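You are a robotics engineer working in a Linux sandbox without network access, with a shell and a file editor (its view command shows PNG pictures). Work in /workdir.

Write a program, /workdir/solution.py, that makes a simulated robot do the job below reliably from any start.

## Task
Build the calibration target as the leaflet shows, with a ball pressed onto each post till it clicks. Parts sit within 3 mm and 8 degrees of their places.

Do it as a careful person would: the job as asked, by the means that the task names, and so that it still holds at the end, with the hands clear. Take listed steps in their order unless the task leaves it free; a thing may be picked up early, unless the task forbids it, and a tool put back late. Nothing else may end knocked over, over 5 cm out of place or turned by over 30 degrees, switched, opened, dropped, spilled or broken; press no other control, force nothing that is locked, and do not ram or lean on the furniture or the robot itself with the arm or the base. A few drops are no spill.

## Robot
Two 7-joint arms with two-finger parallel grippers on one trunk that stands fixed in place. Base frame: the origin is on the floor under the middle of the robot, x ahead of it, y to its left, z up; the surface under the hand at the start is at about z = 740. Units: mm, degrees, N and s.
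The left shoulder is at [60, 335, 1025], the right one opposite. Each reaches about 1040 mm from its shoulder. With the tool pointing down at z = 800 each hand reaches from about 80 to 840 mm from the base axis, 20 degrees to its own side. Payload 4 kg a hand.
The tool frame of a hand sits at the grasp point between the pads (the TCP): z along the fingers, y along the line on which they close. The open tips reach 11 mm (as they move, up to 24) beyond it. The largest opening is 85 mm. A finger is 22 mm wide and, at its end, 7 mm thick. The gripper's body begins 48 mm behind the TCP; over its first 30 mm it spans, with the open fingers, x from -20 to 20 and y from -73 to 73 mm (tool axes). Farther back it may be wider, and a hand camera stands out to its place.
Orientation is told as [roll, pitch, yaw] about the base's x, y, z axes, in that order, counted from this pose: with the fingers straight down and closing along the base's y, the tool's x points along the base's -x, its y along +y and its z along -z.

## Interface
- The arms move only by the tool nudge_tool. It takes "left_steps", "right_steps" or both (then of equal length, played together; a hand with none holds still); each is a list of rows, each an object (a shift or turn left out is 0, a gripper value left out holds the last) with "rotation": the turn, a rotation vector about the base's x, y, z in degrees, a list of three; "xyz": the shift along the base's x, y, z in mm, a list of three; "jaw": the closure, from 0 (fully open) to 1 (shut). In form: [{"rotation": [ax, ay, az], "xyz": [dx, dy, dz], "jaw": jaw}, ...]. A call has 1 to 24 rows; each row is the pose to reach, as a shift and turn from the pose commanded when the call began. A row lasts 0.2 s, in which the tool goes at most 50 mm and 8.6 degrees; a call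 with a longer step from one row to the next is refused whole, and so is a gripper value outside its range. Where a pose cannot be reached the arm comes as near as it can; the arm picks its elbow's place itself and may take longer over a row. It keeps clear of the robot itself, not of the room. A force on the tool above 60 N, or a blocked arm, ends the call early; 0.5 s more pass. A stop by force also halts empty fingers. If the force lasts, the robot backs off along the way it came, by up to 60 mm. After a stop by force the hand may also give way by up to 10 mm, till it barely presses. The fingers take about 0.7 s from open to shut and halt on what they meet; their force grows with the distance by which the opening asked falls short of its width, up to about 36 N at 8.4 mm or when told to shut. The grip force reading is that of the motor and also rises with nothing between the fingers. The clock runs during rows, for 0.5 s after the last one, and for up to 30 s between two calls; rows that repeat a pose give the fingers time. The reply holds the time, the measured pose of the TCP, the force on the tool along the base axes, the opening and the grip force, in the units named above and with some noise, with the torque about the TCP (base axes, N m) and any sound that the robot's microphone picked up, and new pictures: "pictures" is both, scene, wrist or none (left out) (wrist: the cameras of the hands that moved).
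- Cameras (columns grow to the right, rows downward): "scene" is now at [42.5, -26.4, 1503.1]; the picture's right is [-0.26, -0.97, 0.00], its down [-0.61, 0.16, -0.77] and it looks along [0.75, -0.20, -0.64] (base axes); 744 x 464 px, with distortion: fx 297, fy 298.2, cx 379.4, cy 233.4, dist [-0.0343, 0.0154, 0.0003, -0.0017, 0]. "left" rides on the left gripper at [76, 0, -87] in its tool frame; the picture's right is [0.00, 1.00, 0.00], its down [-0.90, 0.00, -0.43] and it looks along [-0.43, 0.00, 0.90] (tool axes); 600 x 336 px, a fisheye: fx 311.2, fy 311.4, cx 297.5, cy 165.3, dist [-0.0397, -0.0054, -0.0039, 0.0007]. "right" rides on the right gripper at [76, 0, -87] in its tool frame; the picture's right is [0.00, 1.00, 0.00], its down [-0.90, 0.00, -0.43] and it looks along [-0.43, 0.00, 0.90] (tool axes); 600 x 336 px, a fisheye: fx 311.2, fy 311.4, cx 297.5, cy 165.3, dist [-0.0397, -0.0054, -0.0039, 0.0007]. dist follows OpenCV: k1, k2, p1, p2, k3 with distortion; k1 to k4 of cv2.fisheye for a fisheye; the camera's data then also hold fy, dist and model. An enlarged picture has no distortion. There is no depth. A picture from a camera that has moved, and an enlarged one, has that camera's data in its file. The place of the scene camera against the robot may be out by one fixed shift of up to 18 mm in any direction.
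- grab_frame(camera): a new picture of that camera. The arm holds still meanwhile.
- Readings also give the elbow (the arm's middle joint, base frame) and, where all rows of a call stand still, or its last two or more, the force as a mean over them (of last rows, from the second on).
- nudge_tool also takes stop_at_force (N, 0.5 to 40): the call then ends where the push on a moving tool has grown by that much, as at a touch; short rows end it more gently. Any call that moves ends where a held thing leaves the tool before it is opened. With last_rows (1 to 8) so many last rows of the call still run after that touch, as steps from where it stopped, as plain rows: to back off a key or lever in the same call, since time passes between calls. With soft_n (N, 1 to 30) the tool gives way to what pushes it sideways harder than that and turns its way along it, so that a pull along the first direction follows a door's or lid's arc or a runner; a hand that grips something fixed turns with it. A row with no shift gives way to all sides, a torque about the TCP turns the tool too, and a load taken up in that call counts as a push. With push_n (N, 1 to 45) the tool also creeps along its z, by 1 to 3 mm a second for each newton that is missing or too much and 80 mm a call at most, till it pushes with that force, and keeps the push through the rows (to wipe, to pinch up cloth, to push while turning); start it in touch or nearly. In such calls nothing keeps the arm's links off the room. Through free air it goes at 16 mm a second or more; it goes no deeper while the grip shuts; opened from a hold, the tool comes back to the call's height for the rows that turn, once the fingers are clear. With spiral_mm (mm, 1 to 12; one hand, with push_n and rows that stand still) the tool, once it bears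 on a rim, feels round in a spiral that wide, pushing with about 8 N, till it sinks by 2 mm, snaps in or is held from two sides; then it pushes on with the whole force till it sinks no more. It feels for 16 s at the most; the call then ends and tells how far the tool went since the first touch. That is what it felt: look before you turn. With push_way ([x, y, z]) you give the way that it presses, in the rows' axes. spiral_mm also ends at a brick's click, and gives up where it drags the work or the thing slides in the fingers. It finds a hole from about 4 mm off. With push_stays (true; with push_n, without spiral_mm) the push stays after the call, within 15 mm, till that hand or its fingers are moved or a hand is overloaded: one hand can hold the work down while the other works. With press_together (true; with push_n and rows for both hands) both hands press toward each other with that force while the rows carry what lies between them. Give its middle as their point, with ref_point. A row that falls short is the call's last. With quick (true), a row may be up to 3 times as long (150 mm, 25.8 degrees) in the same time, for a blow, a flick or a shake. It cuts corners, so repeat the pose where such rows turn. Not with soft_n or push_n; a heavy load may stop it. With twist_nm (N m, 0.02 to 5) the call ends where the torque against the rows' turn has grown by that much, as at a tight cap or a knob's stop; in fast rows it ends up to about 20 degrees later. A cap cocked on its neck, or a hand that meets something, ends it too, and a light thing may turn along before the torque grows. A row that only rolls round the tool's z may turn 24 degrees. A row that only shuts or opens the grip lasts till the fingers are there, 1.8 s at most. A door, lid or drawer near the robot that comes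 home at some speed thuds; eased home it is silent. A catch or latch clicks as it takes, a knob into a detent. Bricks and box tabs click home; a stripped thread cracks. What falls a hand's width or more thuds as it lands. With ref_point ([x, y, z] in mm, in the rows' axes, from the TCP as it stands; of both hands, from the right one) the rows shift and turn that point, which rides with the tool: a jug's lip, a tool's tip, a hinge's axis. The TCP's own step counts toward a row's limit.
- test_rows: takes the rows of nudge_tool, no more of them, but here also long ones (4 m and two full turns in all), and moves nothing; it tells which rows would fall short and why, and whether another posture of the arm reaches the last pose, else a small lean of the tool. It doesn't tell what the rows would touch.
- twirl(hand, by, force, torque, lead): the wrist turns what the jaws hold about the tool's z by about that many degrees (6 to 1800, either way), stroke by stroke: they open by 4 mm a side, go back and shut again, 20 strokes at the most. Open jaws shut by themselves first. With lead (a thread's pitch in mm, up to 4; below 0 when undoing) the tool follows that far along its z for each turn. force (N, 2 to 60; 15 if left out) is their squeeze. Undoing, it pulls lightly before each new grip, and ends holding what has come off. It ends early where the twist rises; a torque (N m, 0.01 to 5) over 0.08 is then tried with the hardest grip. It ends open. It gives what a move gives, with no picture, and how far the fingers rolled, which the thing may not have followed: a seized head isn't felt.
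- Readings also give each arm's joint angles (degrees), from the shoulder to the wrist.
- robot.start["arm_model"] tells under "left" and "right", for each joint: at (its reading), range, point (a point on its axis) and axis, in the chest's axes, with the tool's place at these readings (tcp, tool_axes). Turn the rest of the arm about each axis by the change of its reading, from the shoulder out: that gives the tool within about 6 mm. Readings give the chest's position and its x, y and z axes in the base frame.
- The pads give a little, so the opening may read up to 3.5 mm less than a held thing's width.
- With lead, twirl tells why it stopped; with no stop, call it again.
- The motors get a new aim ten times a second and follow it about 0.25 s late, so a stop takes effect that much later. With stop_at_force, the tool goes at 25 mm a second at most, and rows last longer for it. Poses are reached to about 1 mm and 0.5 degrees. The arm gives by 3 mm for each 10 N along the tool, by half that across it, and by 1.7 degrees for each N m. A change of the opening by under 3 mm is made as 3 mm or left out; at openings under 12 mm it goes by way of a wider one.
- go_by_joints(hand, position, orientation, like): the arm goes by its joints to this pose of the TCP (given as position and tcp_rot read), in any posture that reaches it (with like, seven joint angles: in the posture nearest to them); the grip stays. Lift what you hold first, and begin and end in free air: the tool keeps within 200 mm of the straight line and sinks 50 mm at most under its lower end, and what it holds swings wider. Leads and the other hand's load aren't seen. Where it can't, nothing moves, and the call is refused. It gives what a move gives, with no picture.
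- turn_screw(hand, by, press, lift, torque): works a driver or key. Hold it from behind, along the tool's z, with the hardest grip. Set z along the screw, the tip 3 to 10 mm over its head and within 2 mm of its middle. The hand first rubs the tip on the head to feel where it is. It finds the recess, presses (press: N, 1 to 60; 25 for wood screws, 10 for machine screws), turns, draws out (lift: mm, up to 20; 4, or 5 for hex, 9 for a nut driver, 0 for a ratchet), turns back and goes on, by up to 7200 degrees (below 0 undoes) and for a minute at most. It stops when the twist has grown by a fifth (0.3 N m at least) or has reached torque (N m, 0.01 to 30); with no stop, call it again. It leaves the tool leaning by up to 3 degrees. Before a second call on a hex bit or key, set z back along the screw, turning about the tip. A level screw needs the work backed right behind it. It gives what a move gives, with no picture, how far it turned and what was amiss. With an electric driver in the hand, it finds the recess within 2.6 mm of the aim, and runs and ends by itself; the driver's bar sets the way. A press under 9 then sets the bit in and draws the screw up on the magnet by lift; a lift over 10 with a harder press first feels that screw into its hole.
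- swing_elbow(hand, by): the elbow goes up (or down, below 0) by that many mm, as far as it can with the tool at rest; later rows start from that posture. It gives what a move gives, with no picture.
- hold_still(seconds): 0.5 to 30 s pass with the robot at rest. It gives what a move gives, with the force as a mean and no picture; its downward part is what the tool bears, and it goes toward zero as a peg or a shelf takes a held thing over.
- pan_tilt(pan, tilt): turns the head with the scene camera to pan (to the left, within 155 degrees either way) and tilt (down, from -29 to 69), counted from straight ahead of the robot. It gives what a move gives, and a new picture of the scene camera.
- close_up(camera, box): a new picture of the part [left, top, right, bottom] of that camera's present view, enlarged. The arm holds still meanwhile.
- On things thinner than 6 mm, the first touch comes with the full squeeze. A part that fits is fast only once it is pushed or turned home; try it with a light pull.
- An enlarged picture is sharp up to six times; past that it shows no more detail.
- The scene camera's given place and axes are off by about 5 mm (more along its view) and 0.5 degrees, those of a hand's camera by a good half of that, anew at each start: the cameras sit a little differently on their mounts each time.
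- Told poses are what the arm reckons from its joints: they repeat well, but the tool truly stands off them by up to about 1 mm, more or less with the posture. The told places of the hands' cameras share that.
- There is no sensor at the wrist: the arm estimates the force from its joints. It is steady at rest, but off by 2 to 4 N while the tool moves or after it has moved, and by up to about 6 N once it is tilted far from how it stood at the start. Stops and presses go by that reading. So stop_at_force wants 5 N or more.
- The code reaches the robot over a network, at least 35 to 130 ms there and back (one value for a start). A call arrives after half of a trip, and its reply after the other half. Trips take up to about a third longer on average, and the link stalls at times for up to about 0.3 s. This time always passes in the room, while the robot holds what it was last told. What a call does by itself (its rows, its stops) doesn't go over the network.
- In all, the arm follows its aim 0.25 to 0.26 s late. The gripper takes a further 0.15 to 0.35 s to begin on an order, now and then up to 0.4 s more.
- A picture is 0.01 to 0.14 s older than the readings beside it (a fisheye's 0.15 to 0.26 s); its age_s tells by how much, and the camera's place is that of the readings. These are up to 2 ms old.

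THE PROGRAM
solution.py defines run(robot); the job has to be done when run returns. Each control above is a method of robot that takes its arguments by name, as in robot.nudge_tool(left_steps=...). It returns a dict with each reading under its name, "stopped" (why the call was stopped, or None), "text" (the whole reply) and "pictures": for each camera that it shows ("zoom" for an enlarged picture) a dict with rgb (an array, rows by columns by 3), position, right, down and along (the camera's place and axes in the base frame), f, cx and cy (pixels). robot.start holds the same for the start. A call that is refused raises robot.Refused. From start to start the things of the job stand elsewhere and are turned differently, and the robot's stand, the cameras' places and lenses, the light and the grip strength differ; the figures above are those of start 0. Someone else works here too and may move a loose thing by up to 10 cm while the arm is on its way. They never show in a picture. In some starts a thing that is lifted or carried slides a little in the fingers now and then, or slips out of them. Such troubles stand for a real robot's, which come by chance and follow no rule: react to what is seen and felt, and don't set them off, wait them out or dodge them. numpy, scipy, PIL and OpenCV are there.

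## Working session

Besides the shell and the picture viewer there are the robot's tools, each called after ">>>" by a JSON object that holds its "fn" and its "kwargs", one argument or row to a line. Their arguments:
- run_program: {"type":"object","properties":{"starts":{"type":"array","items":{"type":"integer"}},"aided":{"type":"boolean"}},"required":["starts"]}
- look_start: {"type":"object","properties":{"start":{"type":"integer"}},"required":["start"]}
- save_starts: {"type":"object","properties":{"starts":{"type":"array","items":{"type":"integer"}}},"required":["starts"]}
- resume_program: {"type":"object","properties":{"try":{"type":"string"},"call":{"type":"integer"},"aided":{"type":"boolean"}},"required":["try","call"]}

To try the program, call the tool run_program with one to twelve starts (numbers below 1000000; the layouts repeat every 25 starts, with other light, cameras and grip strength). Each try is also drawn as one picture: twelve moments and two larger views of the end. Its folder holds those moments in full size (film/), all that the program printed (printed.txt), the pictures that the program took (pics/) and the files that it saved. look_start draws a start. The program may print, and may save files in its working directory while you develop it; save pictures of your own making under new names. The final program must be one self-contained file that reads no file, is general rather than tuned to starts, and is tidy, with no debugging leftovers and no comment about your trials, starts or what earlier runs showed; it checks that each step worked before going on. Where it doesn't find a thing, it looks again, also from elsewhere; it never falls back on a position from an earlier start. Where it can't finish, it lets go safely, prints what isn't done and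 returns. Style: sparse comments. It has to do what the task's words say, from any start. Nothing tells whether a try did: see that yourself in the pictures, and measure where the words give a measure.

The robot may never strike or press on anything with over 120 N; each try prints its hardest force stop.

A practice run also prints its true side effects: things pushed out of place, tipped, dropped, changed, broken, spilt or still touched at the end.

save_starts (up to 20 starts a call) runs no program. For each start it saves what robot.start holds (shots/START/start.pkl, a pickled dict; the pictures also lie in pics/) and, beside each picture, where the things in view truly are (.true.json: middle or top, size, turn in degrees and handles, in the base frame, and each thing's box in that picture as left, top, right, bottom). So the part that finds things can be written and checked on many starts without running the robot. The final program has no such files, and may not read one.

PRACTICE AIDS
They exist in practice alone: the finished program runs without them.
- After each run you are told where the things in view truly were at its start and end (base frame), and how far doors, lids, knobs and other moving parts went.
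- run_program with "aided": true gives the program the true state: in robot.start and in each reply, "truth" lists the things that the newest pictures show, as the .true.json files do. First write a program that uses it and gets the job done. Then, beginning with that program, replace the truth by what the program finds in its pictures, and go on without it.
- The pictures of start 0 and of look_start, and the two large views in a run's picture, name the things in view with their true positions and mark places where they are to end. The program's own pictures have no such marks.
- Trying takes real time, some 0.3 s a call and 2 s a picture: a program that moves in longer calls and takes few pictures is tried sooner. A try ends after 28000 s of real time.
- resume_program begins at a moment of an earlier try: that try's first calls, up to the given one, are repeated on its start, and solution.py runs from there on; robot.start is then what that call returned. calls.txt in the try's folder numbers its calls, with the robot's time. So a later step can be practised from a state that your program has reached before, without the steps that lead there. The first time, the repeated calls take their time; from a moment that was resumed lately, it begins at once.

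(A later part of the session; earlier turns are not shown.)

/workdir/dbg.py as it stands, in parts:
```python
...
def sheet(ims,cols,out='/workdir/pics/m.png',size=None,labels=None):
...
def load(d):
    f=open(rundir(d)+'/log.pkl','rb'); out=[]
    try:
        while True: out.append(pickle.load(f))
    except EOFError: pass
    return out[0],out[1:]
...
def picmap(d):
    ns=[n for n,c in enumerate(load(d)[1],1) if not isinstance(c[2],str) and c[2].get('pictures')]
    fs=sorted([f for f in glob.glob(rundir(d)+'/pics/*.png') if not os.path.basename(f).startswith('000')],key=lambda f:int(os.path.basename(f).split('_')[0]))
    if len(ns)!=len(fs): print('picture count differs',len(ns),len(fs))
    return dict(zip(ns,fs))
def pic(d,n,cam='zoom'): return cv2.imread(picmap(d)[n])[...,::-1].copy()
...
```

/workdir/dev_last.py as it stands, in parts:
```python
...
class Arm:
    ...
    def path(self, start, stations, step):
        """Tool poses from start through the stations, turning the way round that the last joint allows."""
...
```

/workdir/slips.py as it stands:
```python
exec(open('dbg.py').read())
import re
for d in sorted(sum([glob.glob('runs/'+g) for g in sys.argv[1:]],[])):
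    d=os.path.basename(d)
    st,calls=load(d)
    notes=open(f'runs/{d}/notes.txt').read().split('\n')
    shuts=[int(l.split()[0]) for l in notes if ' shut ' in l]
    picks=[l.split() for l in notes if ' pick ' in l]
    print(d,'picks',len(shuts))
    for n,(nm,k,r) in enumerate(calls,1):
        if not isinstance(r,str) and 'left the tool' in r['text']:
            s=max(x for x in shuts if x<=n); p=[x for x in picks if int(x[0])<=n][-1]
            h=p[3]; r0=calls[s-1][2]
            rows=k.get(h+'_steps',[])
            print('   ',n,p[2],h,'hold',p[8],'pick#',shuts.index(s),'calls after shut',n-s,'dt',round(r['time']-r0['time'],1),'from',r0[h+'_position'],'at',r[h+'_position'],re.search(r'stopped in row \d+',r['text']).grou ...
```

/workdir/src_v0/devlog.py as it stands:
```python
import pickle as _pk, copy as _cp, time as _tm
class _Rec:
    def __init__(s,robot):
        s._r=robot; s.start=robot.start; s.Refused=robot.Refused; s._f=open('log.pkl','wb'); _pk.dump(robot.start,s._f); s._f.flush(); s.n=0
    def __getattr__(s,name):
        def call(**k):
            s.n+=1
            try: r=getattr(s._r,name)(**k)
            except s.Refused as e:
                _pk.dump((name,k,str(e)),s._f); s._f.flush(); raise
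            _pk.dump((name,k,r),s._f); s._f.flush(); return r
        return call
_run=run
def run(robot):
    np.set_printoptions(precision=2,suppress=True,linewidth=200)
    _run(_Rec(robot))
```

>>> {"fn": "run_program", "kwargs": {
  "starts": [13,17,0,19,38,42]
}}

```text
start 13: the program ran to its end; ended at 1186 s after 562 calls; force stops 0; side effects: none; picture: runs/016_start13/film.png
truly, at the start (base frame, mm): socket plate middle [623.0, 117.0, 751.0], turned -102.0 degrees; red post middle [550.0, 437.0, 770.0], turned -76.0 degrees; yellow post middle [469.0, 313.0, 748.0], turned 102.0 degrees; green post middle [652.0, 570.0, 745.0], turned 17.0 degrees; blue post middle [666.0, 363.0, 794.0], turned -76.0 degrees; chequered tile middle [608.0, -220.0, 758.0], turned 26.0 degrees; white gauge ball middle [468.0, 111.0, 753.0], turned -77.0 degrees; white gauge ball middle [742.0, -296.0, 753.0], turned -5.0 degrees; white gauge ball middle [542.0, -163.0, 762.0], turned 116.0 degrees; white gauge ball middle [800.0, -171.0, 753.0], turned 168.0 degrees; ball board middle [646.0, -151.0, 747.0], turned -92.0 degrees; post board middle [606.0, 400.0, 748.0], turned -76.0 degrees
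truly, at the end (base frame, mm): socket plate middle [623.0, 117.0, 751.0], turned -102.0 degrees; red post middle [550.0, 437.0, 770.0], turned -76.0 degrees; yellow post middle [469.0, 313.0, 748.0], turned 102.0 degrees; green post middle [652.0, 570.0, 745.0], turned 17.0 degrees; blue post middle [666.0, 363.0, 794.0], turned -76.0 degrees; chequered tile middle [608.0, -220.0, 758.0], turned 26.0 degrees; white gauge ball middle [419.0, -125.0, 753.0], turned 97.0 degrees; white gauge ball middle [742.0, -296.0, 753.0], turned -5.0 degrees; white gauge ball middle [542.0, -163.0, 762.0], turned 116.0 degrees; white gauge ball middle [800.0, -171.0, 753.0], turned 168.0 degrees; ball board middle [646.0, -151.0, 747.0], turned -92.0 degrees

start 17: the program ran to its end; ended at 1172 s after 593 calls; force stops 0; side effects: none; picture: runs/016_start17/film.png
truly, at the start (base frame, mm): socket plate middle [638.0, 100.0, 751.0], turned -90.0 degrees; red post middle [609.0, 421.0, 770.0], turned -90.0 degrees; yellow post middle [733.0, 184.0, 769.0], turned -47.0 degrees; green post middle [763.0, 32.0, 777.0], turned -133.0 degrees; blue post middle [704.0, 321.0, 794.0], turned -90.0 degrees; chequered tile middle [870.0, -179.0, 749.0], turned 148.0 degrees; white gauge ball middle [658.0, 224.0, 753.0], turned 44.0 degrees; white gauge ball middle [533.0, 174.0, 753.0], turned -78.0 degrees; white gauge ball middle [663.0, -318.0, 753.0], turned 83.0 degrees; white gauge ball middle [792.0, -104.0, 753.0], turned -164.0 degrees; ball board middle [636.0, -128.0, 747.0], turned -81.0 degrees; post board middle [654.0, 371.0, 748.0], turned -90.0 degrees
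truly, at the end (base frame, mm): socket plate middle [638.0, 100.0, 751.0], turned -90.0 degrees; red post middle [609.0, 421.0, 770.0], turned -90.0 degrees; yellow post middle [733.0, 184.0, 769.0], turned -47.0 degrees; blue post middle [704.0, 321.0, 794.0], turned -90.0 degrees; chequered tile middle [870.0, -179.0, 749.0], turned 148.0 degrees; white gauge ball middle [658.0, 224.0, 753.0], turned 44.0 degrees; white gauge ball middle [375.0, 186.0, 753.0], turned -112.0 degrees; white gauge ball middle [663.0, -318.0, 753.0], turned 83.0 degrees; white gauge ball middle [792.0, -104.0, 753.0], turned -164.0 degrees; post board middle [654.0, 371.0, 748.0], turned -90.0 degrees; ball board middle [636.0, -128.0, 747.0], turned -81.0 degrees; green hose plug middle [406.0, 792.0, 756.0], turned 0.0 degrees; red hose plug middle [447.0, 792.0, 756.0], turned 0.0 degrees

start 0: the program ran to its end; ended at 1263 s after 648 calls; force stops 0; side effects: none; picture: runs/016_start0/film.png
truly, at the start (base frame, mm): socket plate middle [624.0, 38.0, 751.0], turned -103.0 degrees; red post middle [623.0, 315.0, 770.0], turned -90.0 degrees; yellow post middle [779.0, -48.0, 769.0], turned 176.0 degrees; green post middle [818.0, 264.0, 777.0], turned 60.0 degrees; blue post middle [718.0, 215.0, 794.0], turned -90.0 degrees; chequered tile middle [679.0, -368.0, 758.0], turned -35.0 degrees; white gauge ball middle [506.0, -106.0, 753.0], turned 27.0 degrees; white gauge ball middle [605.0, -478.0, 753.0], turned -14.0 degrees; white gauge ball middle [541.0, -302.0, 762.0], turned -118.0 degrees; white gauge ball middle [622.0, -115.0, 753.0], turned -110.0 degrees; post board middle [668.0, 265.0, 748.0], turned -90.0 degrees; ball board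 middle [629.0, -283.0, 747.0], turned -93.0 degrees
truly, at the end (base frame, mm): socket plate middle [624.0, 38.0, 751.0], turned -103.0 degrees; red post middle [623.0, 315.0, 770.0], turned -90.0 degrees; yellow post middle [779.0, -48.0, 769.0], turned 176.0 degrees; green post middle [818.0, 264.0, 777.0], turned 60.0 degrees; blue post middle [718.0, 215.0, 794.0], turned -90.0 degrees; chequered tile middle [679.0, -368.0, 758.0], turned -35.0 degrees; white gauge ball middle [463.0, -276.0, 754.0], turned 151.0 degrees; white gauge ball middle [605.0, -478.0, 753.0], turned -14.0 degrees; white gauge ball middle [541.0, -302.0, 762.0], turned -118.0 degrees; white gauge ball middle [417.0, -4.0, 753.0], turned 82.0 degrees; ball board middle [629.0, -283.0, 747.0], turned -93.0 degrees; post board middle [668.0, 265.0, 748.0], turned -90.0 degrees

start 19: the program ran to its end; ended at 1311 s after 657 calls; force stops 0; side effects: none; picture: runs/016_start19/film.png
truly, at the start (base frame, mm): socket plate middle [650.0, 12.0, 751.0], turned -93.0 degrees; red post middle [607.0, 321.0, 770.0], turned -84.0 degrees; yellow post middle [938.0, 293.0, 769.0], turned 125.0 degrees; green post middle [671.0, 373.0, 786.0], turned -40.0 degrees; blue post middle [712.0, 232.0, 794.0], turned -84.0 degrees; chequered tile middle [617.0, -394.0, 758.0], turned -8.0 degrees; white gauge ball middle [704.0, -352.0, 762.0], turned 29.0 degrees; white gauge ball middle [542.0, -9.0, 753.0], turned -6.0 degrees; white gauge ball middle [506.0, 50.0, 753.0], turned 43.0 degrees; white gauge ball middle [760.0, -352.0, 762.0], turned 80.0 degrees; ball board middle [653.0, -291.0, 747.0], turned -77.0 degrees; post board middle [657.0, 276.0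, 748.0], turned -84.0 degrees
truly, at the end (base frame, mm): socket plate middle [650.0, 12.0, 751.0], turned -93.0 degrees; red post middle [607.0, 321.0, 770.0], turned -84.0 degrees; yellow post middle [938.0, 293.0, 769.0], turned 125.0 degrees; green post middle [671.0, 373.0, 786.0], turned -40.0 degrees; blue post middle [712.0, 232.0, 794.0], turned -84.0 degrees; chequered tile middle [617.0, -394.0, 758.0], turned -8.0 degrees; white gauge ball middle [704.0, -352.0, 762.0], turned 29.0 degrees; white gauge ball middle [532.0, -122.0, 753.0], turned 76.0 degrees; white gauge ball middle [429.0, -33.0, 754.0], turned 111.0 degrees; white gauge ball middle [760.0, -352.0, 762.0], turned 80.0 degrees; ball board middle [653.0, -291.0, 747.0], turned -77.0 degrees; post board middle [657.0, 276.0, 748.0], turned -84.0 degrees

start 38: the program ran to its end; ended at 1288 s after 621 calls; force stops 0; side effects: none; picture: runs/016_start38/film.png
truly, at the start (base frame, mm): socket plate middle [623.0, 117.0, 751.0], turned -102.0 degrees; red post middle [550.0, 438.0, 770.0], turned -76.0 degrees; yellow post middle [469.0, 313.0, 748.0], turned 102.0 degrees; green post middle [652.0, 570.0, 745.0], turned 17.0 degrees; blue post middle [666.0, 363.0, 794.0], turned -76.0 degrees; chequered tile middle [608.0, -220.0, 758.0], turned 27.0 degrees; white gauge ball middle [468.0, 111.0, 753.0], turned -77.0 degrees; white gauge ball middle [742.0, -296.0, 753.0], turned -5.0 degrees; white gauge ball middle [543.0, -163.0, 762.0], turned 116.0 degrees; white gauge ball middle [800.0, -171.0, 753.0], turned 168.0 degrees; post board middle [606.0, 400.0, 748.0], turned -76.0 degrees; ball board middle [646.0, -150.0, 747.0], turned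 -92.0 degrees
truly, at the end (base frame, mm): socket plate middle [623.0, 117.0, 751.0], turned -102.0 degrees; red post middle [550.0, 438.0, 770.0], turned -76.0 degrees; yellow post middle [469.0, 313.0, 748.0], turned 102.0 degrees; green post middle [652.0, 570.0, 745.0], turned 17.0 degrees; blue post middle [666.0, 363.0, 794.0], turned -76.0 degrees; chequered tile middle [608.0, -220.0, 758.0], turned 27.0 degrees; white gauge ball middle [372.0, 99.0, 754.0], turned -139.0 degrees; white gauge ball middle [742.0, -296.0, 753.0], turned -5.0 degrees; white gauge ball middle [543.0, -163.0, 762.0], turned 116.0 degrees; white gauge ball middle [800.0, -171.0, 753.0], turned 168.0 degrees; ball board middle [646.0, -150.0, 747.0], turned -92.0 degrees; post board middle [606.0, 400.0, 748.0], turned -76.0 degrees; calibration leaflet middle [882.0, 129.0, 873.0], turned -90.0 degrees

start 42: the program ran to its end; ended at 1187 s after 605 calls; force stops 0; side effects: none; picture: runs/016_start42/film.png
truly, at the start (base frame, mm): socket plate middle [638.0, 100.0, 751.0], turned -90.0 degrees; red post middle [609.0, 421.0, 770.0], turned -90.0 degrees; yellow post middle [733.0, 184.0, 769.0], turned -47.0 degrees; green post middle [763.0, 32.0, 777.0], turned -133.0 degrees; blue post middle [704.0, 321.0, 794.0], turned -90.0 degrees; chequered tile middle [870.0, -179.0, 749.0], turned 148.0 degrees; white gauge ball middle [658.0, 224.0, 753.0], turned 44.0 degrees; white gauge ball middle [533.0, 174.0, 753.0], turned -78.0 degrees; white gauge ball middle [663.0, -318.0, 753.0], turned 83.0 degrees; white gauge ball middle [792.0, -104.0, 753.0], turned -164.0 degrees; ball board middle [636.0, -128.0, 747.0], turned -81.0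 degrees; post board middle [654.0, 371.0, 748.0], turned -90.0 degrees
truly, at the end (base frame, mm): socket plate middle [638.0, 100.0, 751.0], turned -90.0 degrees; red post middle [609.0, 421.0, 770.0], turned -90.0 degrees; yellow post middle [733.0, 184.0, 769.0], turned -47.0 degrees; green post middle [763.0, 32.0, 777.0], turned -133.0 degrees; blue post middle [704.0, 321.0, 794.0], turned -90.0 degrees; chequered tile middle [870.0, -179.0, 749.0], turned 148.0 degrees; white gauge ball middle [322.0, 80.0, 754.0], turned -28.0 degrees; white gauge ball middle [648.0, 249.0, 753.0], turned 153.0 degrees; white gauge ball middle [663.0, -318.0, 753.0], turned 83.0 degrees; white gauge ball middle [792.0, -104.0, 753.0], turned -164.0 degrees; ball board middle [636.0, -128.0, 747.0], turned -81.0 degrees; post board middle [654.0, 371.0, 748.0], turned -90.0 degrees
```

```bash
cd /workdir; for d in runs/016_*; do echo $d $(grep -c CYCLE $d/notes.txt) $(grep -m3 CYCLE $d/notes.txt | cut -d' ' -f4,5); grep "SLIP\|BALLS\|SLIDE\|TROUBLE [^ts]" $d/notes.txt | cut -c1-170; done
```

```text
runs/016_start0 32 0 35.8 26 2.7 23 17.4
33 BALLS [[543.0, -304.0, 761.0], [508.0, -106.0, 752.0], [624.0, -115.0, 752.0], [608.0, -482.0, 752.0]]
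64 SLIDE 0 [-0.23 -0.03  1.65]
71 SLIDE 26 [-0.    0.01  1.55]
78 SLIDE 23 [-0.01  0.02  1.54]
85 SLIDE 0 [-0.14 -0.03  1.88]
99 SLIDE 23 [0.79 0.01 2.08]
106 SLIDE 0 [-0.56  0.02  1.97]
116 TROUBLE missed
125 BALLS [[543.0, -304.0, 761.0], [453.0, -112.0, 752.0], [624.0, -115.0, 752.0], [608.0, -481.0, 752.0]]
154 TROUBLE missed
162 BALLS [[543.0, -304.0, 761.0], [480.0, -135.0, 752.0], [624.0, -115.0, 752.0], [608.0, -481.0, 752.0]]
193 SLIP 26 34.8 [ 392.2 -181.   803.1] 1/173 4.7 stopped None                                                                                                            
202 BALLS [[543.0, -304.0, 761.0], [357.0, -174.0, 752.0], [624.0, -115.0, 752.0], [608.0, -481.0, 752.0]]
234 BALLS [[402.0, -152.0, 752.0], [543.0, -304.0, 761.0], [624.0, -115.0, 752.0], [608.0, -481.0, 752.0]]
263 SLIP 23 16.7 [ 438.8 -169.9  803.8] 0/-22 6.8 stopped None                                                                       
272 BALLS [[543.0, -304.0, 761.0], [438.0, -175.0, 752.0], [624.0, -115.0, 752.0], [608.0, -481.0, 752.0]]
305 SLIDE 0 [ 0.96 -0.08  1.05]
312 SLIDE 26 [4.3  0.05 0.26]
319 SLIDE 23 [-3.75 -0.01  0.93]
331 SLIP 26 16.8 [ 409.5 -219.2  805.7] 0/-142 5.4 stopped None                                                                     
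340 BALLS [[543.0, -304.0, 761.0], [465.0, -279.0, 752.0], [624.0, -115.0, 752.0], [608.0, -481.0, 752.0]]
383 SLIDE 26 [-0.58 -0.01  1.67]
388 SLIP 23 20.1 [ 420.9 -104.9  804.9] 0/-128 4.5 stopped None                                                          
397 BALLS [[543.0, -304.0, 761.0], [420.0, -49.0, 752.0], [465.0, -279.0, 752.0], [608.0, -481.0, 752.0]]
430 SLIDE 0 [ 4.75 -0.12  0.98]
440 TROUBLE missed
448 BALLS [[543.0, -304.0, 761.0], [465.0, -279.0, 752.0], [454.0, 28.0, 752.0], [608.0, -481.0, 752.0]]
498 SLIDE 0 [-0.83 -0.02 -2.52]
508 TROUBLE missed
516 BALLS [[543.0, -304.0, 761.0], [448.0, -12.0, 752.0], [465.0, -279.0, 752.0], [608.0, -481.0, 752.0]]
568 SLIP 0 35.5 [397.1 -46.1 804.9] 1/-143 6.3 the ball part slipped out of the left hand                                                                                 
576 BALLS [[543.0, -304.0, 761.0], [390.0, -65.0, 752.0], [465.0, -279.0, 752.0], [608.0, -481.0, 752.0]]
614 SLIP 23 16.9 [388.8 -61.6 804.8] 0/-158 9.3 stopped None                                               
623 BALLS [[404.0, -19.0, 752.0], [543.0, -304.0, 761.0], [465.0, -279.0, 752.0], [608.0, -481.0, 752.0]]
runs/016_start13 42 0 41.8 26 4.0 23 15.9
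43 BALLS [[469.0, 110.0, 752.0], [542.0, -162.0, 761.0], [801.0, -170.0, 752.0], [743.0, -293.0, 752.0]]
74 SLIDE 0 [ 0.04 -0.   -1.92]
81 SLIDE 26 [ 0.02 -0.    1.64]
88 SLIDE 23 [ 0.13 -0.01  1.78]
95 SLIDE 0 [0.3  0.01 1.85]
109 SLIDE 23 [-0.78  0.01  1.84]
123 SLIDE 26 [-0.71  0.02  1.69]
130 SLIDE 23 [ 0.24 -0.01  1.53]
149 SLIP 23 19.7 [430.7  66.1 813.8] 0/90 5.9 stopped None                                                                                                                
158 BALLS [[543.0, -162.0, 761.0], [420.0, 52.0, 752.0], [801.0, -170.0, 752.0], [743.0, -293.0, 752.0]]
188 SLIDE 0 [0.49 0.03 1.81]
195 SLIDE 26 [ 0.01 -0.01  2.24]
202 SLIDE 23 [-0.11 -0.05  1.51]
209 SLIDE 0 [0.05 0.04 1.73]
222 SLIP 23 20.2 [439.8  59.7 812.4] 0/-158 11.6 stopped None                                                                          
231 BALLS [[542.0, -162.0, 761.0], [431.0, -13.0, 752.0], [801.0, -170.0, 752.0], [743.0, -293.0, 752.0]]
262 SLIP 0 42.1 [412.4 -69.2 805.7] 0/-158 6.8 the ball part slipped out of the left hand                                         
270 BALLS [[402.0, -62.0, 752.0], [543.0, -162.0, 761.0], [801.0, -170.0, 752.0], [743.0, -293.0, 752.0]]
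320 SLIDE 0 [-0.82  0.05  1.18]
354 SLIP 23 20.3 [394.3 -97.8 806.7] 0/-142 9.9 stopped None                                                                                             
369 BALLS [[543.0, -162.0, 761.0], [295.0, -99.0, 752.0], [801.0, -170.0, 752.0], [743.0, -293.0, 752.0]]
426 SLIP 26 39.3 [439.7 -88.6 797.8] 1/37 2.0 stopped None                                                                         
435 BALLS [[543.0, -162.0, 761.0], [442.0, -88.0, 752.0], [801.0, -170.0, 752.0], [743.0, -293.0, 752.0]]
482 BALLS [[543.0, -162.0, 761.0], [448.0, -86.0, 752.0], [801.0, -170.0, 752.0], [743.0, -293.0, 752.0]]
542 SLIDE 23 [-0.63 -0.01 -3.01]
561 SLIP 23 20.3 [ 393.9 -119.5  802.6] 0/23 4.7 stopped None                                                                                                             
runs/016_start17 44 0 34.2 26 1.2 23 18.5
37 BALLS [[534.0, 173.0, 752.0], [664.0, -315.0, 752.0], [792.0, -102.0, 752.0], [658.0, 223.0, 752.0]]
70 BALLS [[558.0, 195.0, 752.0], [664.0, -315.0, 752.0], [791.0, -102.0, 752.0], [658.0, 223.0, 752.0]]
133 SLIP 23 19.2 [453.2 274.8 804.9] 0/112 8.1 stopped None                                                                                                               
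142 BALLS [[486.0, 276.0, 752.0], [664.0, -315.0, 752.0], [791.0, -102.0, 752.0], [658.0, 223.0, 752.0]]
171 SLIDE 0 [ 1.92 -0.05  1.43]
176 SLIP 26 32.3 [440.4 268.9 803.8] 8/127 2.0 stopped None                                            
185 BALLS [[434.0, 250.0, 752.0], [664.0, -315.0, 752.0], [791.0, -102.0, 752.0], [658.0, 223.0, 752.0]]
241 SLIP 0 34.2 [409.5 171.8 804.7] 8/127 6.8 the ball part slipped out of the left hand                                                                  
250 BALLS [[459.0, 162.0, 752.0], [664.0, -315.0, 752.0], [791.0, -102.0, 752.0], [658.0, 223.0, 752.0]]
282 BALLS [[433.0, 192.0, 752.0], [664.0, -315.0, 752.0], [791.0, -103.0, 752.0], [658.0, 223.0, 752.0]]
453 SLIP 0 33.8 [425.4 244.  805.5] 1/173 9.1 the ball part slipped out of the right hand                                                                                 
461 BALLS [[378.0, 220.0, 752.0], [664.0, -315.0, 752.0], [791.0, -102.0, 752.0], [658.0, 223.0, 752.0]]
521 SLIDE 23 [-3.8   0.03  0.55]
538 TROUBLE missed
546 BALLS [[429.0, 199.0, 752.0], [664.0, -315.0, 752.0], [791.0, -102.0, 752.0], [658.0, 223.0, 752.0]]
586 SLIDE 26 [1.82 0.   0.05]
592 SLIP 23 19.6 [400.3 150.3 804.9] 0/-142 10.1 stopped None                                                                                                             
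runs/016_start19 50 0 37.2 26 1.0 23 17.7
37 BALLS [[544.0, -8.0, 752.0], [706.0, -352.0, 761.0], [507.0, 51.0, 752.0], [762.0, -352.0, 761.0]]
69 SLIDE 0 [-0.39 -0.    2.73]
76 SLIDE 26 [-0.48  0.01  2.57]
83 SLIDE 23 [ 0.   -0.04  1.65]
89 SLIP 0 37.0 [389.1  50.2 810.7] 0/-23 5.8 the ball part slipped out of the left hand                                                                                   
97 BALLS [[544.0, -8.0, 752.0], [393.0, 88.0, 752.0], [706.0, -352.0, 761.0], [762.0, -352.0, 761.0]]
128 SLIDE 26 [-0.06 -0.    1.98]
135 SLIDE 23 [-0.19 -0.02  2.47]
142 SLIDE 0 [ 0.08 -0.    1.53]
149 SLIDE 26 [-0.26  0.09  1.36]
156 SLIDE 23 [ 0.06 -0.04  1.42]
159 TROUBLE missed
167 BALLS [[544.0, -8.0, 752.0], [434.0, 20.0, 752.0], [706.0, -352.0, 761.0], [762.0, -352.0, 761.0]]
195 SLIP 26 35.0 [438.9  29.8 794.7] 0/-157 1.9 stopped None                                                                         thud                                 
204 BALLS [[706.0, -352.0, 761.0], [442.0, 31.0, 752.0], [544.0, -8.0, 752.0], [762.0, -352.0, 761.0]]
241 SLIDE 0 [-0.77  0.03  1.5 ]
290 SLIDE 26 [-0.19  0.13  1.59]
325 SLIP 0 37.1 [415.  100.2 805.3] 0/97 9.6 the ball part slipped out of the left hand                                                                                   
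333 BALLS [[544.0, -8.0, 752.0], [706.0, -352.0, 761.0], [323.0, 84.0, 752.0], [762.0, -352.0, 761.0]]
364 SLIDE 26 [-0.31  0.03  1.41]
371 SLIDE 23 [0.02 0.   2.01]
378 SLIDE 0 [-0.18  0.01  1.33]
385 SLIDE 26 [ 0.05 -0.04  2.35]
390 SLIP 23 16.7 [469.6 -19.3 811.9] 0/113 6.4 stopped None                                                                  
399 BALLS [[706.0, -352.0, 761.0], [512.0, -20.0, 752.0], [323.0, 84.0, 752.0], [762.0, -352.0, 761.0]]
423 BALLS [[706.0, -352.0, 761.0], [533.0, -120.0, 752.0], [323.0, 84.0, 752.0], [762.0, -352.0, 761.0]]
550 SLIP 23 18.4 [438.7  70.6 805.7] 0/98 11.2 stopped None                                                                                                               
560 BALLS [[706.0, -352.0, 761.0], [403.0, -3.0, 752.0], [533.0, -120.0, 752.0], [762.0, -352.0, 761.0]]
592 SLIDE 0 [-0.26 -0.01  2.07]
599 SLIDE 26 [0.18 0.01 1.96]
604 SLIP 23 21.1 [426.9  60.5 809. ] 1/-143 2.9 stopped None                                                       
613 BALLS [[706.0, -352.0, 761.0], [486.0, -35.0, 752.0], [533.0, -120.0, 752.0], [762.0, -352.0, 761.0]]
644 SLIDE 0 [-0.01  0.03  2.1 ]
651 SLIDE 26 [ 0.05 -0.04  1.67]
656 SLIP 23 17.6 [439.  -11.1 809.9] 0/98 2.3 stopped None                                                     
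runs/016_start38 55 0 35.8 26 2.9 23 17.1
43 BALLS [[542.0, -163.0, 761.0], [468.0, 110.0, 752.0], [800.0, -171.0, 752.0], [741.0, -294.0, 752.0]]
73 SLIDE 0 [-0.74 -0.    2.09]
80 SLIDE 26 [ 0.08 -0.01  2.04]
87 SLIDE 23 [-0.06  0.02  2.52]
94 SLIDE 0 [-0.14  0.    2.88]
104 TROUBLE missed
112 BALLS [[542.0, -163.0, 761.0], [349.0, 5.0, 752.0], [800.0, -171.0, 752.0], [741.0, -294.0, 752.0]]
142 SLIDE 0 [3.63 0.03 6.11]
152 TROUBLE missed
160 BALLS [[542.0, -163.0, 761.0], [423.0, -10.0, 752.0], [801.0, -170.0, 752.0], [741.0, -294.0, 752.0]]
188 TROUBLE missed
196 BALLS [[542.0, -163.0, 761.0], [271.0, 47.0, 752.0], [800.0, -171.0, 752.0], [741.0, -294.0, 752.0]]
232 SLIDE 23 [ 3.05 -0.04  1.11]
239 SLIDE 0 [ 1.43 -0.07  0.04]
253 SLIDE 23 [-1.51  0.   -0.05]
281 SLIDE 0 [-1.08  0.03 -2.57]
289 SLIDE 26 [-5.04  0.02  4.73]
321 TROUBLE missed
330 BALLS [[542.0, -163.0, 761.0], [428.0, 85.0, 752.0], [800.0, -171.0, 752.0], [741.0, -294.0, 752.0]]
367 SLIDE 23 [-2.41  0.13  0.44]
388 SLIDE 23 [ 0.98 -0.08  1.31]
395 SLIDE 0 [-1.78  0.07  0.55]
484 SLIP 26 33.7 [438.3  87.6 799.9] 0/45 2.1 stopped None                                                                                                           thud 
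493 BALLS [[542.0, -163.0, 761.0], [440.0, 90.0, 752.0], [801.0, -170.0, 752.0], [741.0, -294.0, 752.0]]
531 SLIDE 0 [-1.21 -0.03  1.83]
538 SLIDE 26 [ 3.74 -0.06  1.38]
545 SLIDE 23 [ 1.72 -0.01  0.04]
620 SLIP 26 20.3 [434.9 108.6 808. ] 0/-157 2.4 stopped None                                                                                                              
runs/016_start42 39 0 25.7 26 2.6 23 17.8
38 BALLS [[534.0, 172.0, 752.0], [664.0, -315.0, 752.0], [792.0, -103.0, 752.0], [658.0, 221.0, 752.0]]
71 SLIDE 0 [-0.25 -0.    1.24]
78 SLIDE 26 [ 0.   -0.02  2.23]
85 SLIDE 23 [-0.07  0.04  2.32]
92 SLIDE 0 [-0.12 -0.03  2.24]
102 TROUBLE missed
110 BALLS [[655.0, 246.0, 752.0], [792.0, -103.0, 752.0], [664.0, -315.0, 752.0], [661.0, 222.0, 752.0]]
139 SLIDE 0 [-0.16  0.    1.85]
146 SLIDE 26 [ 0.07 -0.    1.92]
153 SLIDE 23 [-0.12 -0.03  2.04]
167 SLIDE 26 [-1.11  0.01  2.45]
174 SLIDE 23 [-0.28 -0.    3.08]
177 TROUBLE missed
187 BALLS [[440.0, 87.0, 752.0], [650.0, 247.0, 752.0], [664.0, -315.0, 752.0], [792.0, -103.0, 752.0]]
217 BALLS [[419.0, 145.0, 752.0], [650.0, 247.0, 752.0], [664.0, -315.0, 752.0], [792.0, -103.0, 752.0]]
262 SLIP 0 25.7 [410.4  82.2 804.7] 0/-142 6.6 the ball part slipped out of the right hand                                                                                
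270 BALLS [[650.0, 247.0, 752.0], [284.0, 99.0, 752.0], [664.0, -315.0, 752.0], [792.0, -103.0, 752.0]]
300 SLIDE 26 [0.28 0.   2.  ]
314 SLIDE 0 [-0.82  0.    1.77]
321 SLIDE 26 [0.09 0.02 1.97]
328 SLIDE 23 [-0.04 -0.07  1.68]
335 SLIDE 0 [ 0.61 -0.01  1.83]
345 TROUBLE missed
353 BALLS [[442.0, 73.0, 752.0], [650.0, 247.0, 752.0], [664.0, -315.0, 752.0], [792.0, -103.0, 752.0]]
383 SLIDE 0 [ 3.37 -0.02  0.85]
390 SLIDE 26 [ 0.85 -0.   -3.75]
434 SLIDE 26 [-2.92 -0.08  0.99]
469 SLIP 0 25.9 [440.   61.8 803.5] 0/97 13.1 the ball part slipped out of the left hand                                                                                  
477 BALLS [[438.0, 64.0, 752.0], [650.0, 247.0, 752.0], [792.0, -103.0, 752.0], [664.0, -315.0, 752.0]]
521 SLIP 0 26.1 [422.1 126.8 804.8] 0/-158 9.3 the ball part slipped out of the left hand                                                     
529 BALLS [[403.0, 133.0, 752.0], [650.0, 247.0, 752.0], [664.0, -315.0, 752.0], [792.0, -103.0, 752.0]]
565 SLIDE 26 [ 1.   -0.    0.04]
572 SLIP 23 17.8 [407.9  82.4 805.9] 0/-127 11.7 the ball part slipped out of the right hand                                                    
580 BALLS [[458.0, 91.0, 752.0], [650.0, 247.0, 752.0], [664.0, -315.0, 752.0], [792.0, -103.0, 752.0]]
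605 TROUBLE missed
```

```bash
cd /workdir
cat > x1.py <<'E'
exec(open('dbg.py').read())
st,calls=load('013_start13')
rows=[calls[n-1][1] for n in (627,628)]
w=float(sys.argv[1])
rows[0]['right_steps'][0]['jaw']=1-w/85
open('solution.py','w').write(f'''
import numpy as np
CALLS={rows!r}
def run(robot):
    for k in CALLS:
        r=robot.nudge_tool(**k,pictures="both" if len(k["right_steps"])>5 else "none")
        print(r["time"],r["right_position"],r["right_gripper_width"],r["right_gripper_force"],r["stopped"],r.get("heard"))
    for i in range(3):
        r=robot.hold_still(seconds=1)
        print(r["time"],r["right_position"],r["right_gripper_width"],r["right_gripper_force"],r["stopped"],r.get("heard"))
        r=robot.grab_frame(camera="scene")
''')
E
python3 x1.py 23.5
```

```text
(no output)
```

>>> {"fn": "resume_program", "kwargs": {
  "try": "013_start13",
  "call": 626
}}

```text
start 13: the program ran to its end; ended at 986 s after 8 calls; force stops 0; side effects: bp ball3 is still touched; picture: runs/017_start13/film.png
truly, at the start (base frame, mm): socket plate middle [623.0, 117.0, 751.0], turned -102.0 degrees; red post middle [550.0, 437.0, 770.0], turned -76.0 degrees; yellow post middle [469.0, 313.0, 748.0], turned 102.0 degrees; green post middle [652.0, 570.0, 745.0], turned 17.0 degrees; blue post middle [666.0, 363.0, 794.0], turned -76.0 degrees; chequered tile middle [608.0, -220.0, 758.0], turned 26.0 degrees; white gauge ball middle [468.0, 111.0, 753.0], turned -77.0 degrees; white gauge ball middle [742.0, -296.0, 753.0], turned -5.0 degrees; white gauge ball middle [542.0, -163.0, 762.0], turned 116.0 degrees; white gauge ball middle [800.0, -171.0, 753.0], turned 168.0 degrees; ball board middle [646.0, -151.0, 747.0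], turned -92.0 degrees; post board middle [606.0, 400.0, 748.0], turned -76.0 degrees
truly, at the end (base frame, mm): socket plate middle [623.0, 117.0, 751.0], turned -102.0 degrees; red post middle [601.0, 185.0, 771.0], turned 78.0 degrees; yellow post middle [575.0, 64.0, 779.0], turned -162.0 degrees; green post middle [675.0, 171.0, 787.0], turned 18.0 degrees; blue post middle [645.0, 49.0, 795.0], turned 109.0 degrees; chequered tile middle [623.0, 117.0, 765.0], turned -102.0 degrees; white gauge ball middle [601.0, 185.0, 797.0], turned -168.0 degrees; white gauge ball middle [672.0, 170.0, 829.0], turned 89.0 degrees; white gauge ball middle [575.0, 64.0, 813.0], turned 14.0 degrees; white gauge ball middle [619.0, -180.0, 786.0], turned -92.0 degrees; ball board middle [646.0, -151.0, 747.0], turned -92.0 degrees; green hose plug middle [356.0, 792.0, 756.0], turned 0.0 degrees; red hose plug middle [397.0, 792.0, 756.0], turned 0.0 degrees; calibration leaflet middle [882.0, 129.0, 873.0], turned -90.0 degrees
975.6 [795.9, -170.7, 789.8] 27.2 21.6 None None
981.0 [619.7, -175.5, 808.2] 27.7 20.5 None None
982.7 [619.7, -175.3, 807.9] 27.7 20.4 None None
984.4 [619.7, -175.3, 807.9] 27.7 19.6 None None
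986.0 [619.7, -175.3, 807.9] 27.7 20.3 None None
```

```bash
cd /workdir && cat > t1.py <<'E'
exec(open('dbg.py').read())
res=collections.defaultdict(list)
for d in sorted(glob.glob('runs/016*')):
    d=os.path.basename(d); st,calls=load(d)
    for l in open(f'runs/{d}/notes.txt'):
        if 'CYCLE' in l:
            n=int(l.split()[0]); w=int(l.split()[3]); k=calls[n-1][1]; h='left' if 'left_steps' in k else 'right'
            r=[calls[m][2] for m in range(n-2,min(n+2,len(calls)))]
            res[w].append([r[1][h+'_gripper_force'],r[1][h+'_gripper_width'],r[1]['time']-r[0]['time'],r[2][h+'_gripper_force'],r[2][h+'_gripper_width'],any('left the' in x['text'] for x in r[2:])])
for w in res:
    a=np.array(res[w],float); print(w,len(a),a[:,-1].sum()); print(np.percentile(a[a[:,-1]==0],[0,10,50,90,100],axis=0)[:,:5]); print(a[a[:,-1]==1])
E
python3 t1.py
```

```text
0 87 9.0
[[25.6  25.2   1.1  25.4  24.7 ]
 [26.14 26.7   1.2  25.9  26.7 ]
 [35.9  27.2   1.6  35.8  27.2 ]
 [41.63 27.6   1.9  41.7  27.6 ]
 [42.3  27.7   2.1  42.3  27.7 ]]
[[35.5 27.3  1.8 28.5  0.   1. ]
 [42.1 27.7  1.3 33.2  0.   1. ]
 [34.2 27.2  1.3 27.   0.   1. ]
 [33.8 26.9  1.4 33.9 26.9  1. ]
 [37.  25.7  1.7 19.6  0.   1. ]
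 [37.1 26.7  1.7 36.6 26.7  1. ]
 [25.7 26.4  1.9 20.9  0.   1. ]
 [25.9 26.7  1.1 26.  26.7  1. ]
 [26.1 27.3  1.6 25.6 27.3  1. ]]
26 92 7.0
[[ 0.   25.5   1.    0.   25.5 ]
 [ 0.1  26.34  1.1   0.1  26.18]
 [ 2.2  27.2   1.2   2.   27.2 ]
 [ 4.   27.6   1.46  3.96 27.6 ]
 [34.2  36.1   2.1  33.8  28.1 ]]
[[34.8 27.6  1.4  0.1 26.   1. ]
 [16.8 27.6  1.1  0.1 25.5  1. ]
 [39.3 27.7  1.2  0.  26.   1. ]
 [32.3 27.5  1.3  0.  25.9  1. ]
 [35.  27.6  1.4  0.1 26.   1. ]
 [33.7 27.2  1.   0.1 26.   1. ]
 [20.3 27.6  1.4  0.1 25.6  1. ]]
23 83 14.0
[[12.   25.2   1.1  12.   25.2 ]
 [17.   26.7   1.1  17.   26.7 ]
 [17.7  27.2   1.3  17.6  27.2 ]
 [20.14 27.6   1.8  20.36 27.6 ]
 [21.2  31.2   5.6  21.2  31.2 ]]
[[16.7 27.3  1.3  0.1 22.4  1. ]
 [20.1 26.8  1.7  0.1 22.1  1. ]
 [16.9 26.8  1.2 20.6 26.8  1. ]
 [19.7 25.2  1.4  0.  21.6  1. ]
 [20.2 25.5  1.2 19.8 25.5  1. ]
 [20.3 27.2  1.9 20.2 27.2  1. ]
 [20.3 26.9  1.9  0.1 23.2  1. ]
 [19.2 26.9  1.4 18.9 26.9  1. ]
 [19.6 26.9  1.1 19.3 26.9  1. ]
 [16.7 25.7  1.2  0.1 23.6  1. ]
 [18.4 26.7  1.8 17.4 26.7  1. ]
 [21.1 27.9  1.7  0.1 22.9  1. ]
 [17.6 26.7  1.3  0.  22.9  1. ]
 [17.8 27.5  1.4 17.5 27.5  1. ]]
```

```bash
cd /workdir && python3 - <<'E'
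exec(open('dbg.py').read())
d='013_start17'; m=sorted(picmap(d))
ns=[]
for n in (504,585,772,853,933,1043,1122,1392):
    i=m.index(n); ns+=[m[i-1],n]
sheet([pic(d,n)[130:470,130:470] for n in ns],4,size=340,labels=ns)
E
```

```text
(no output)
```

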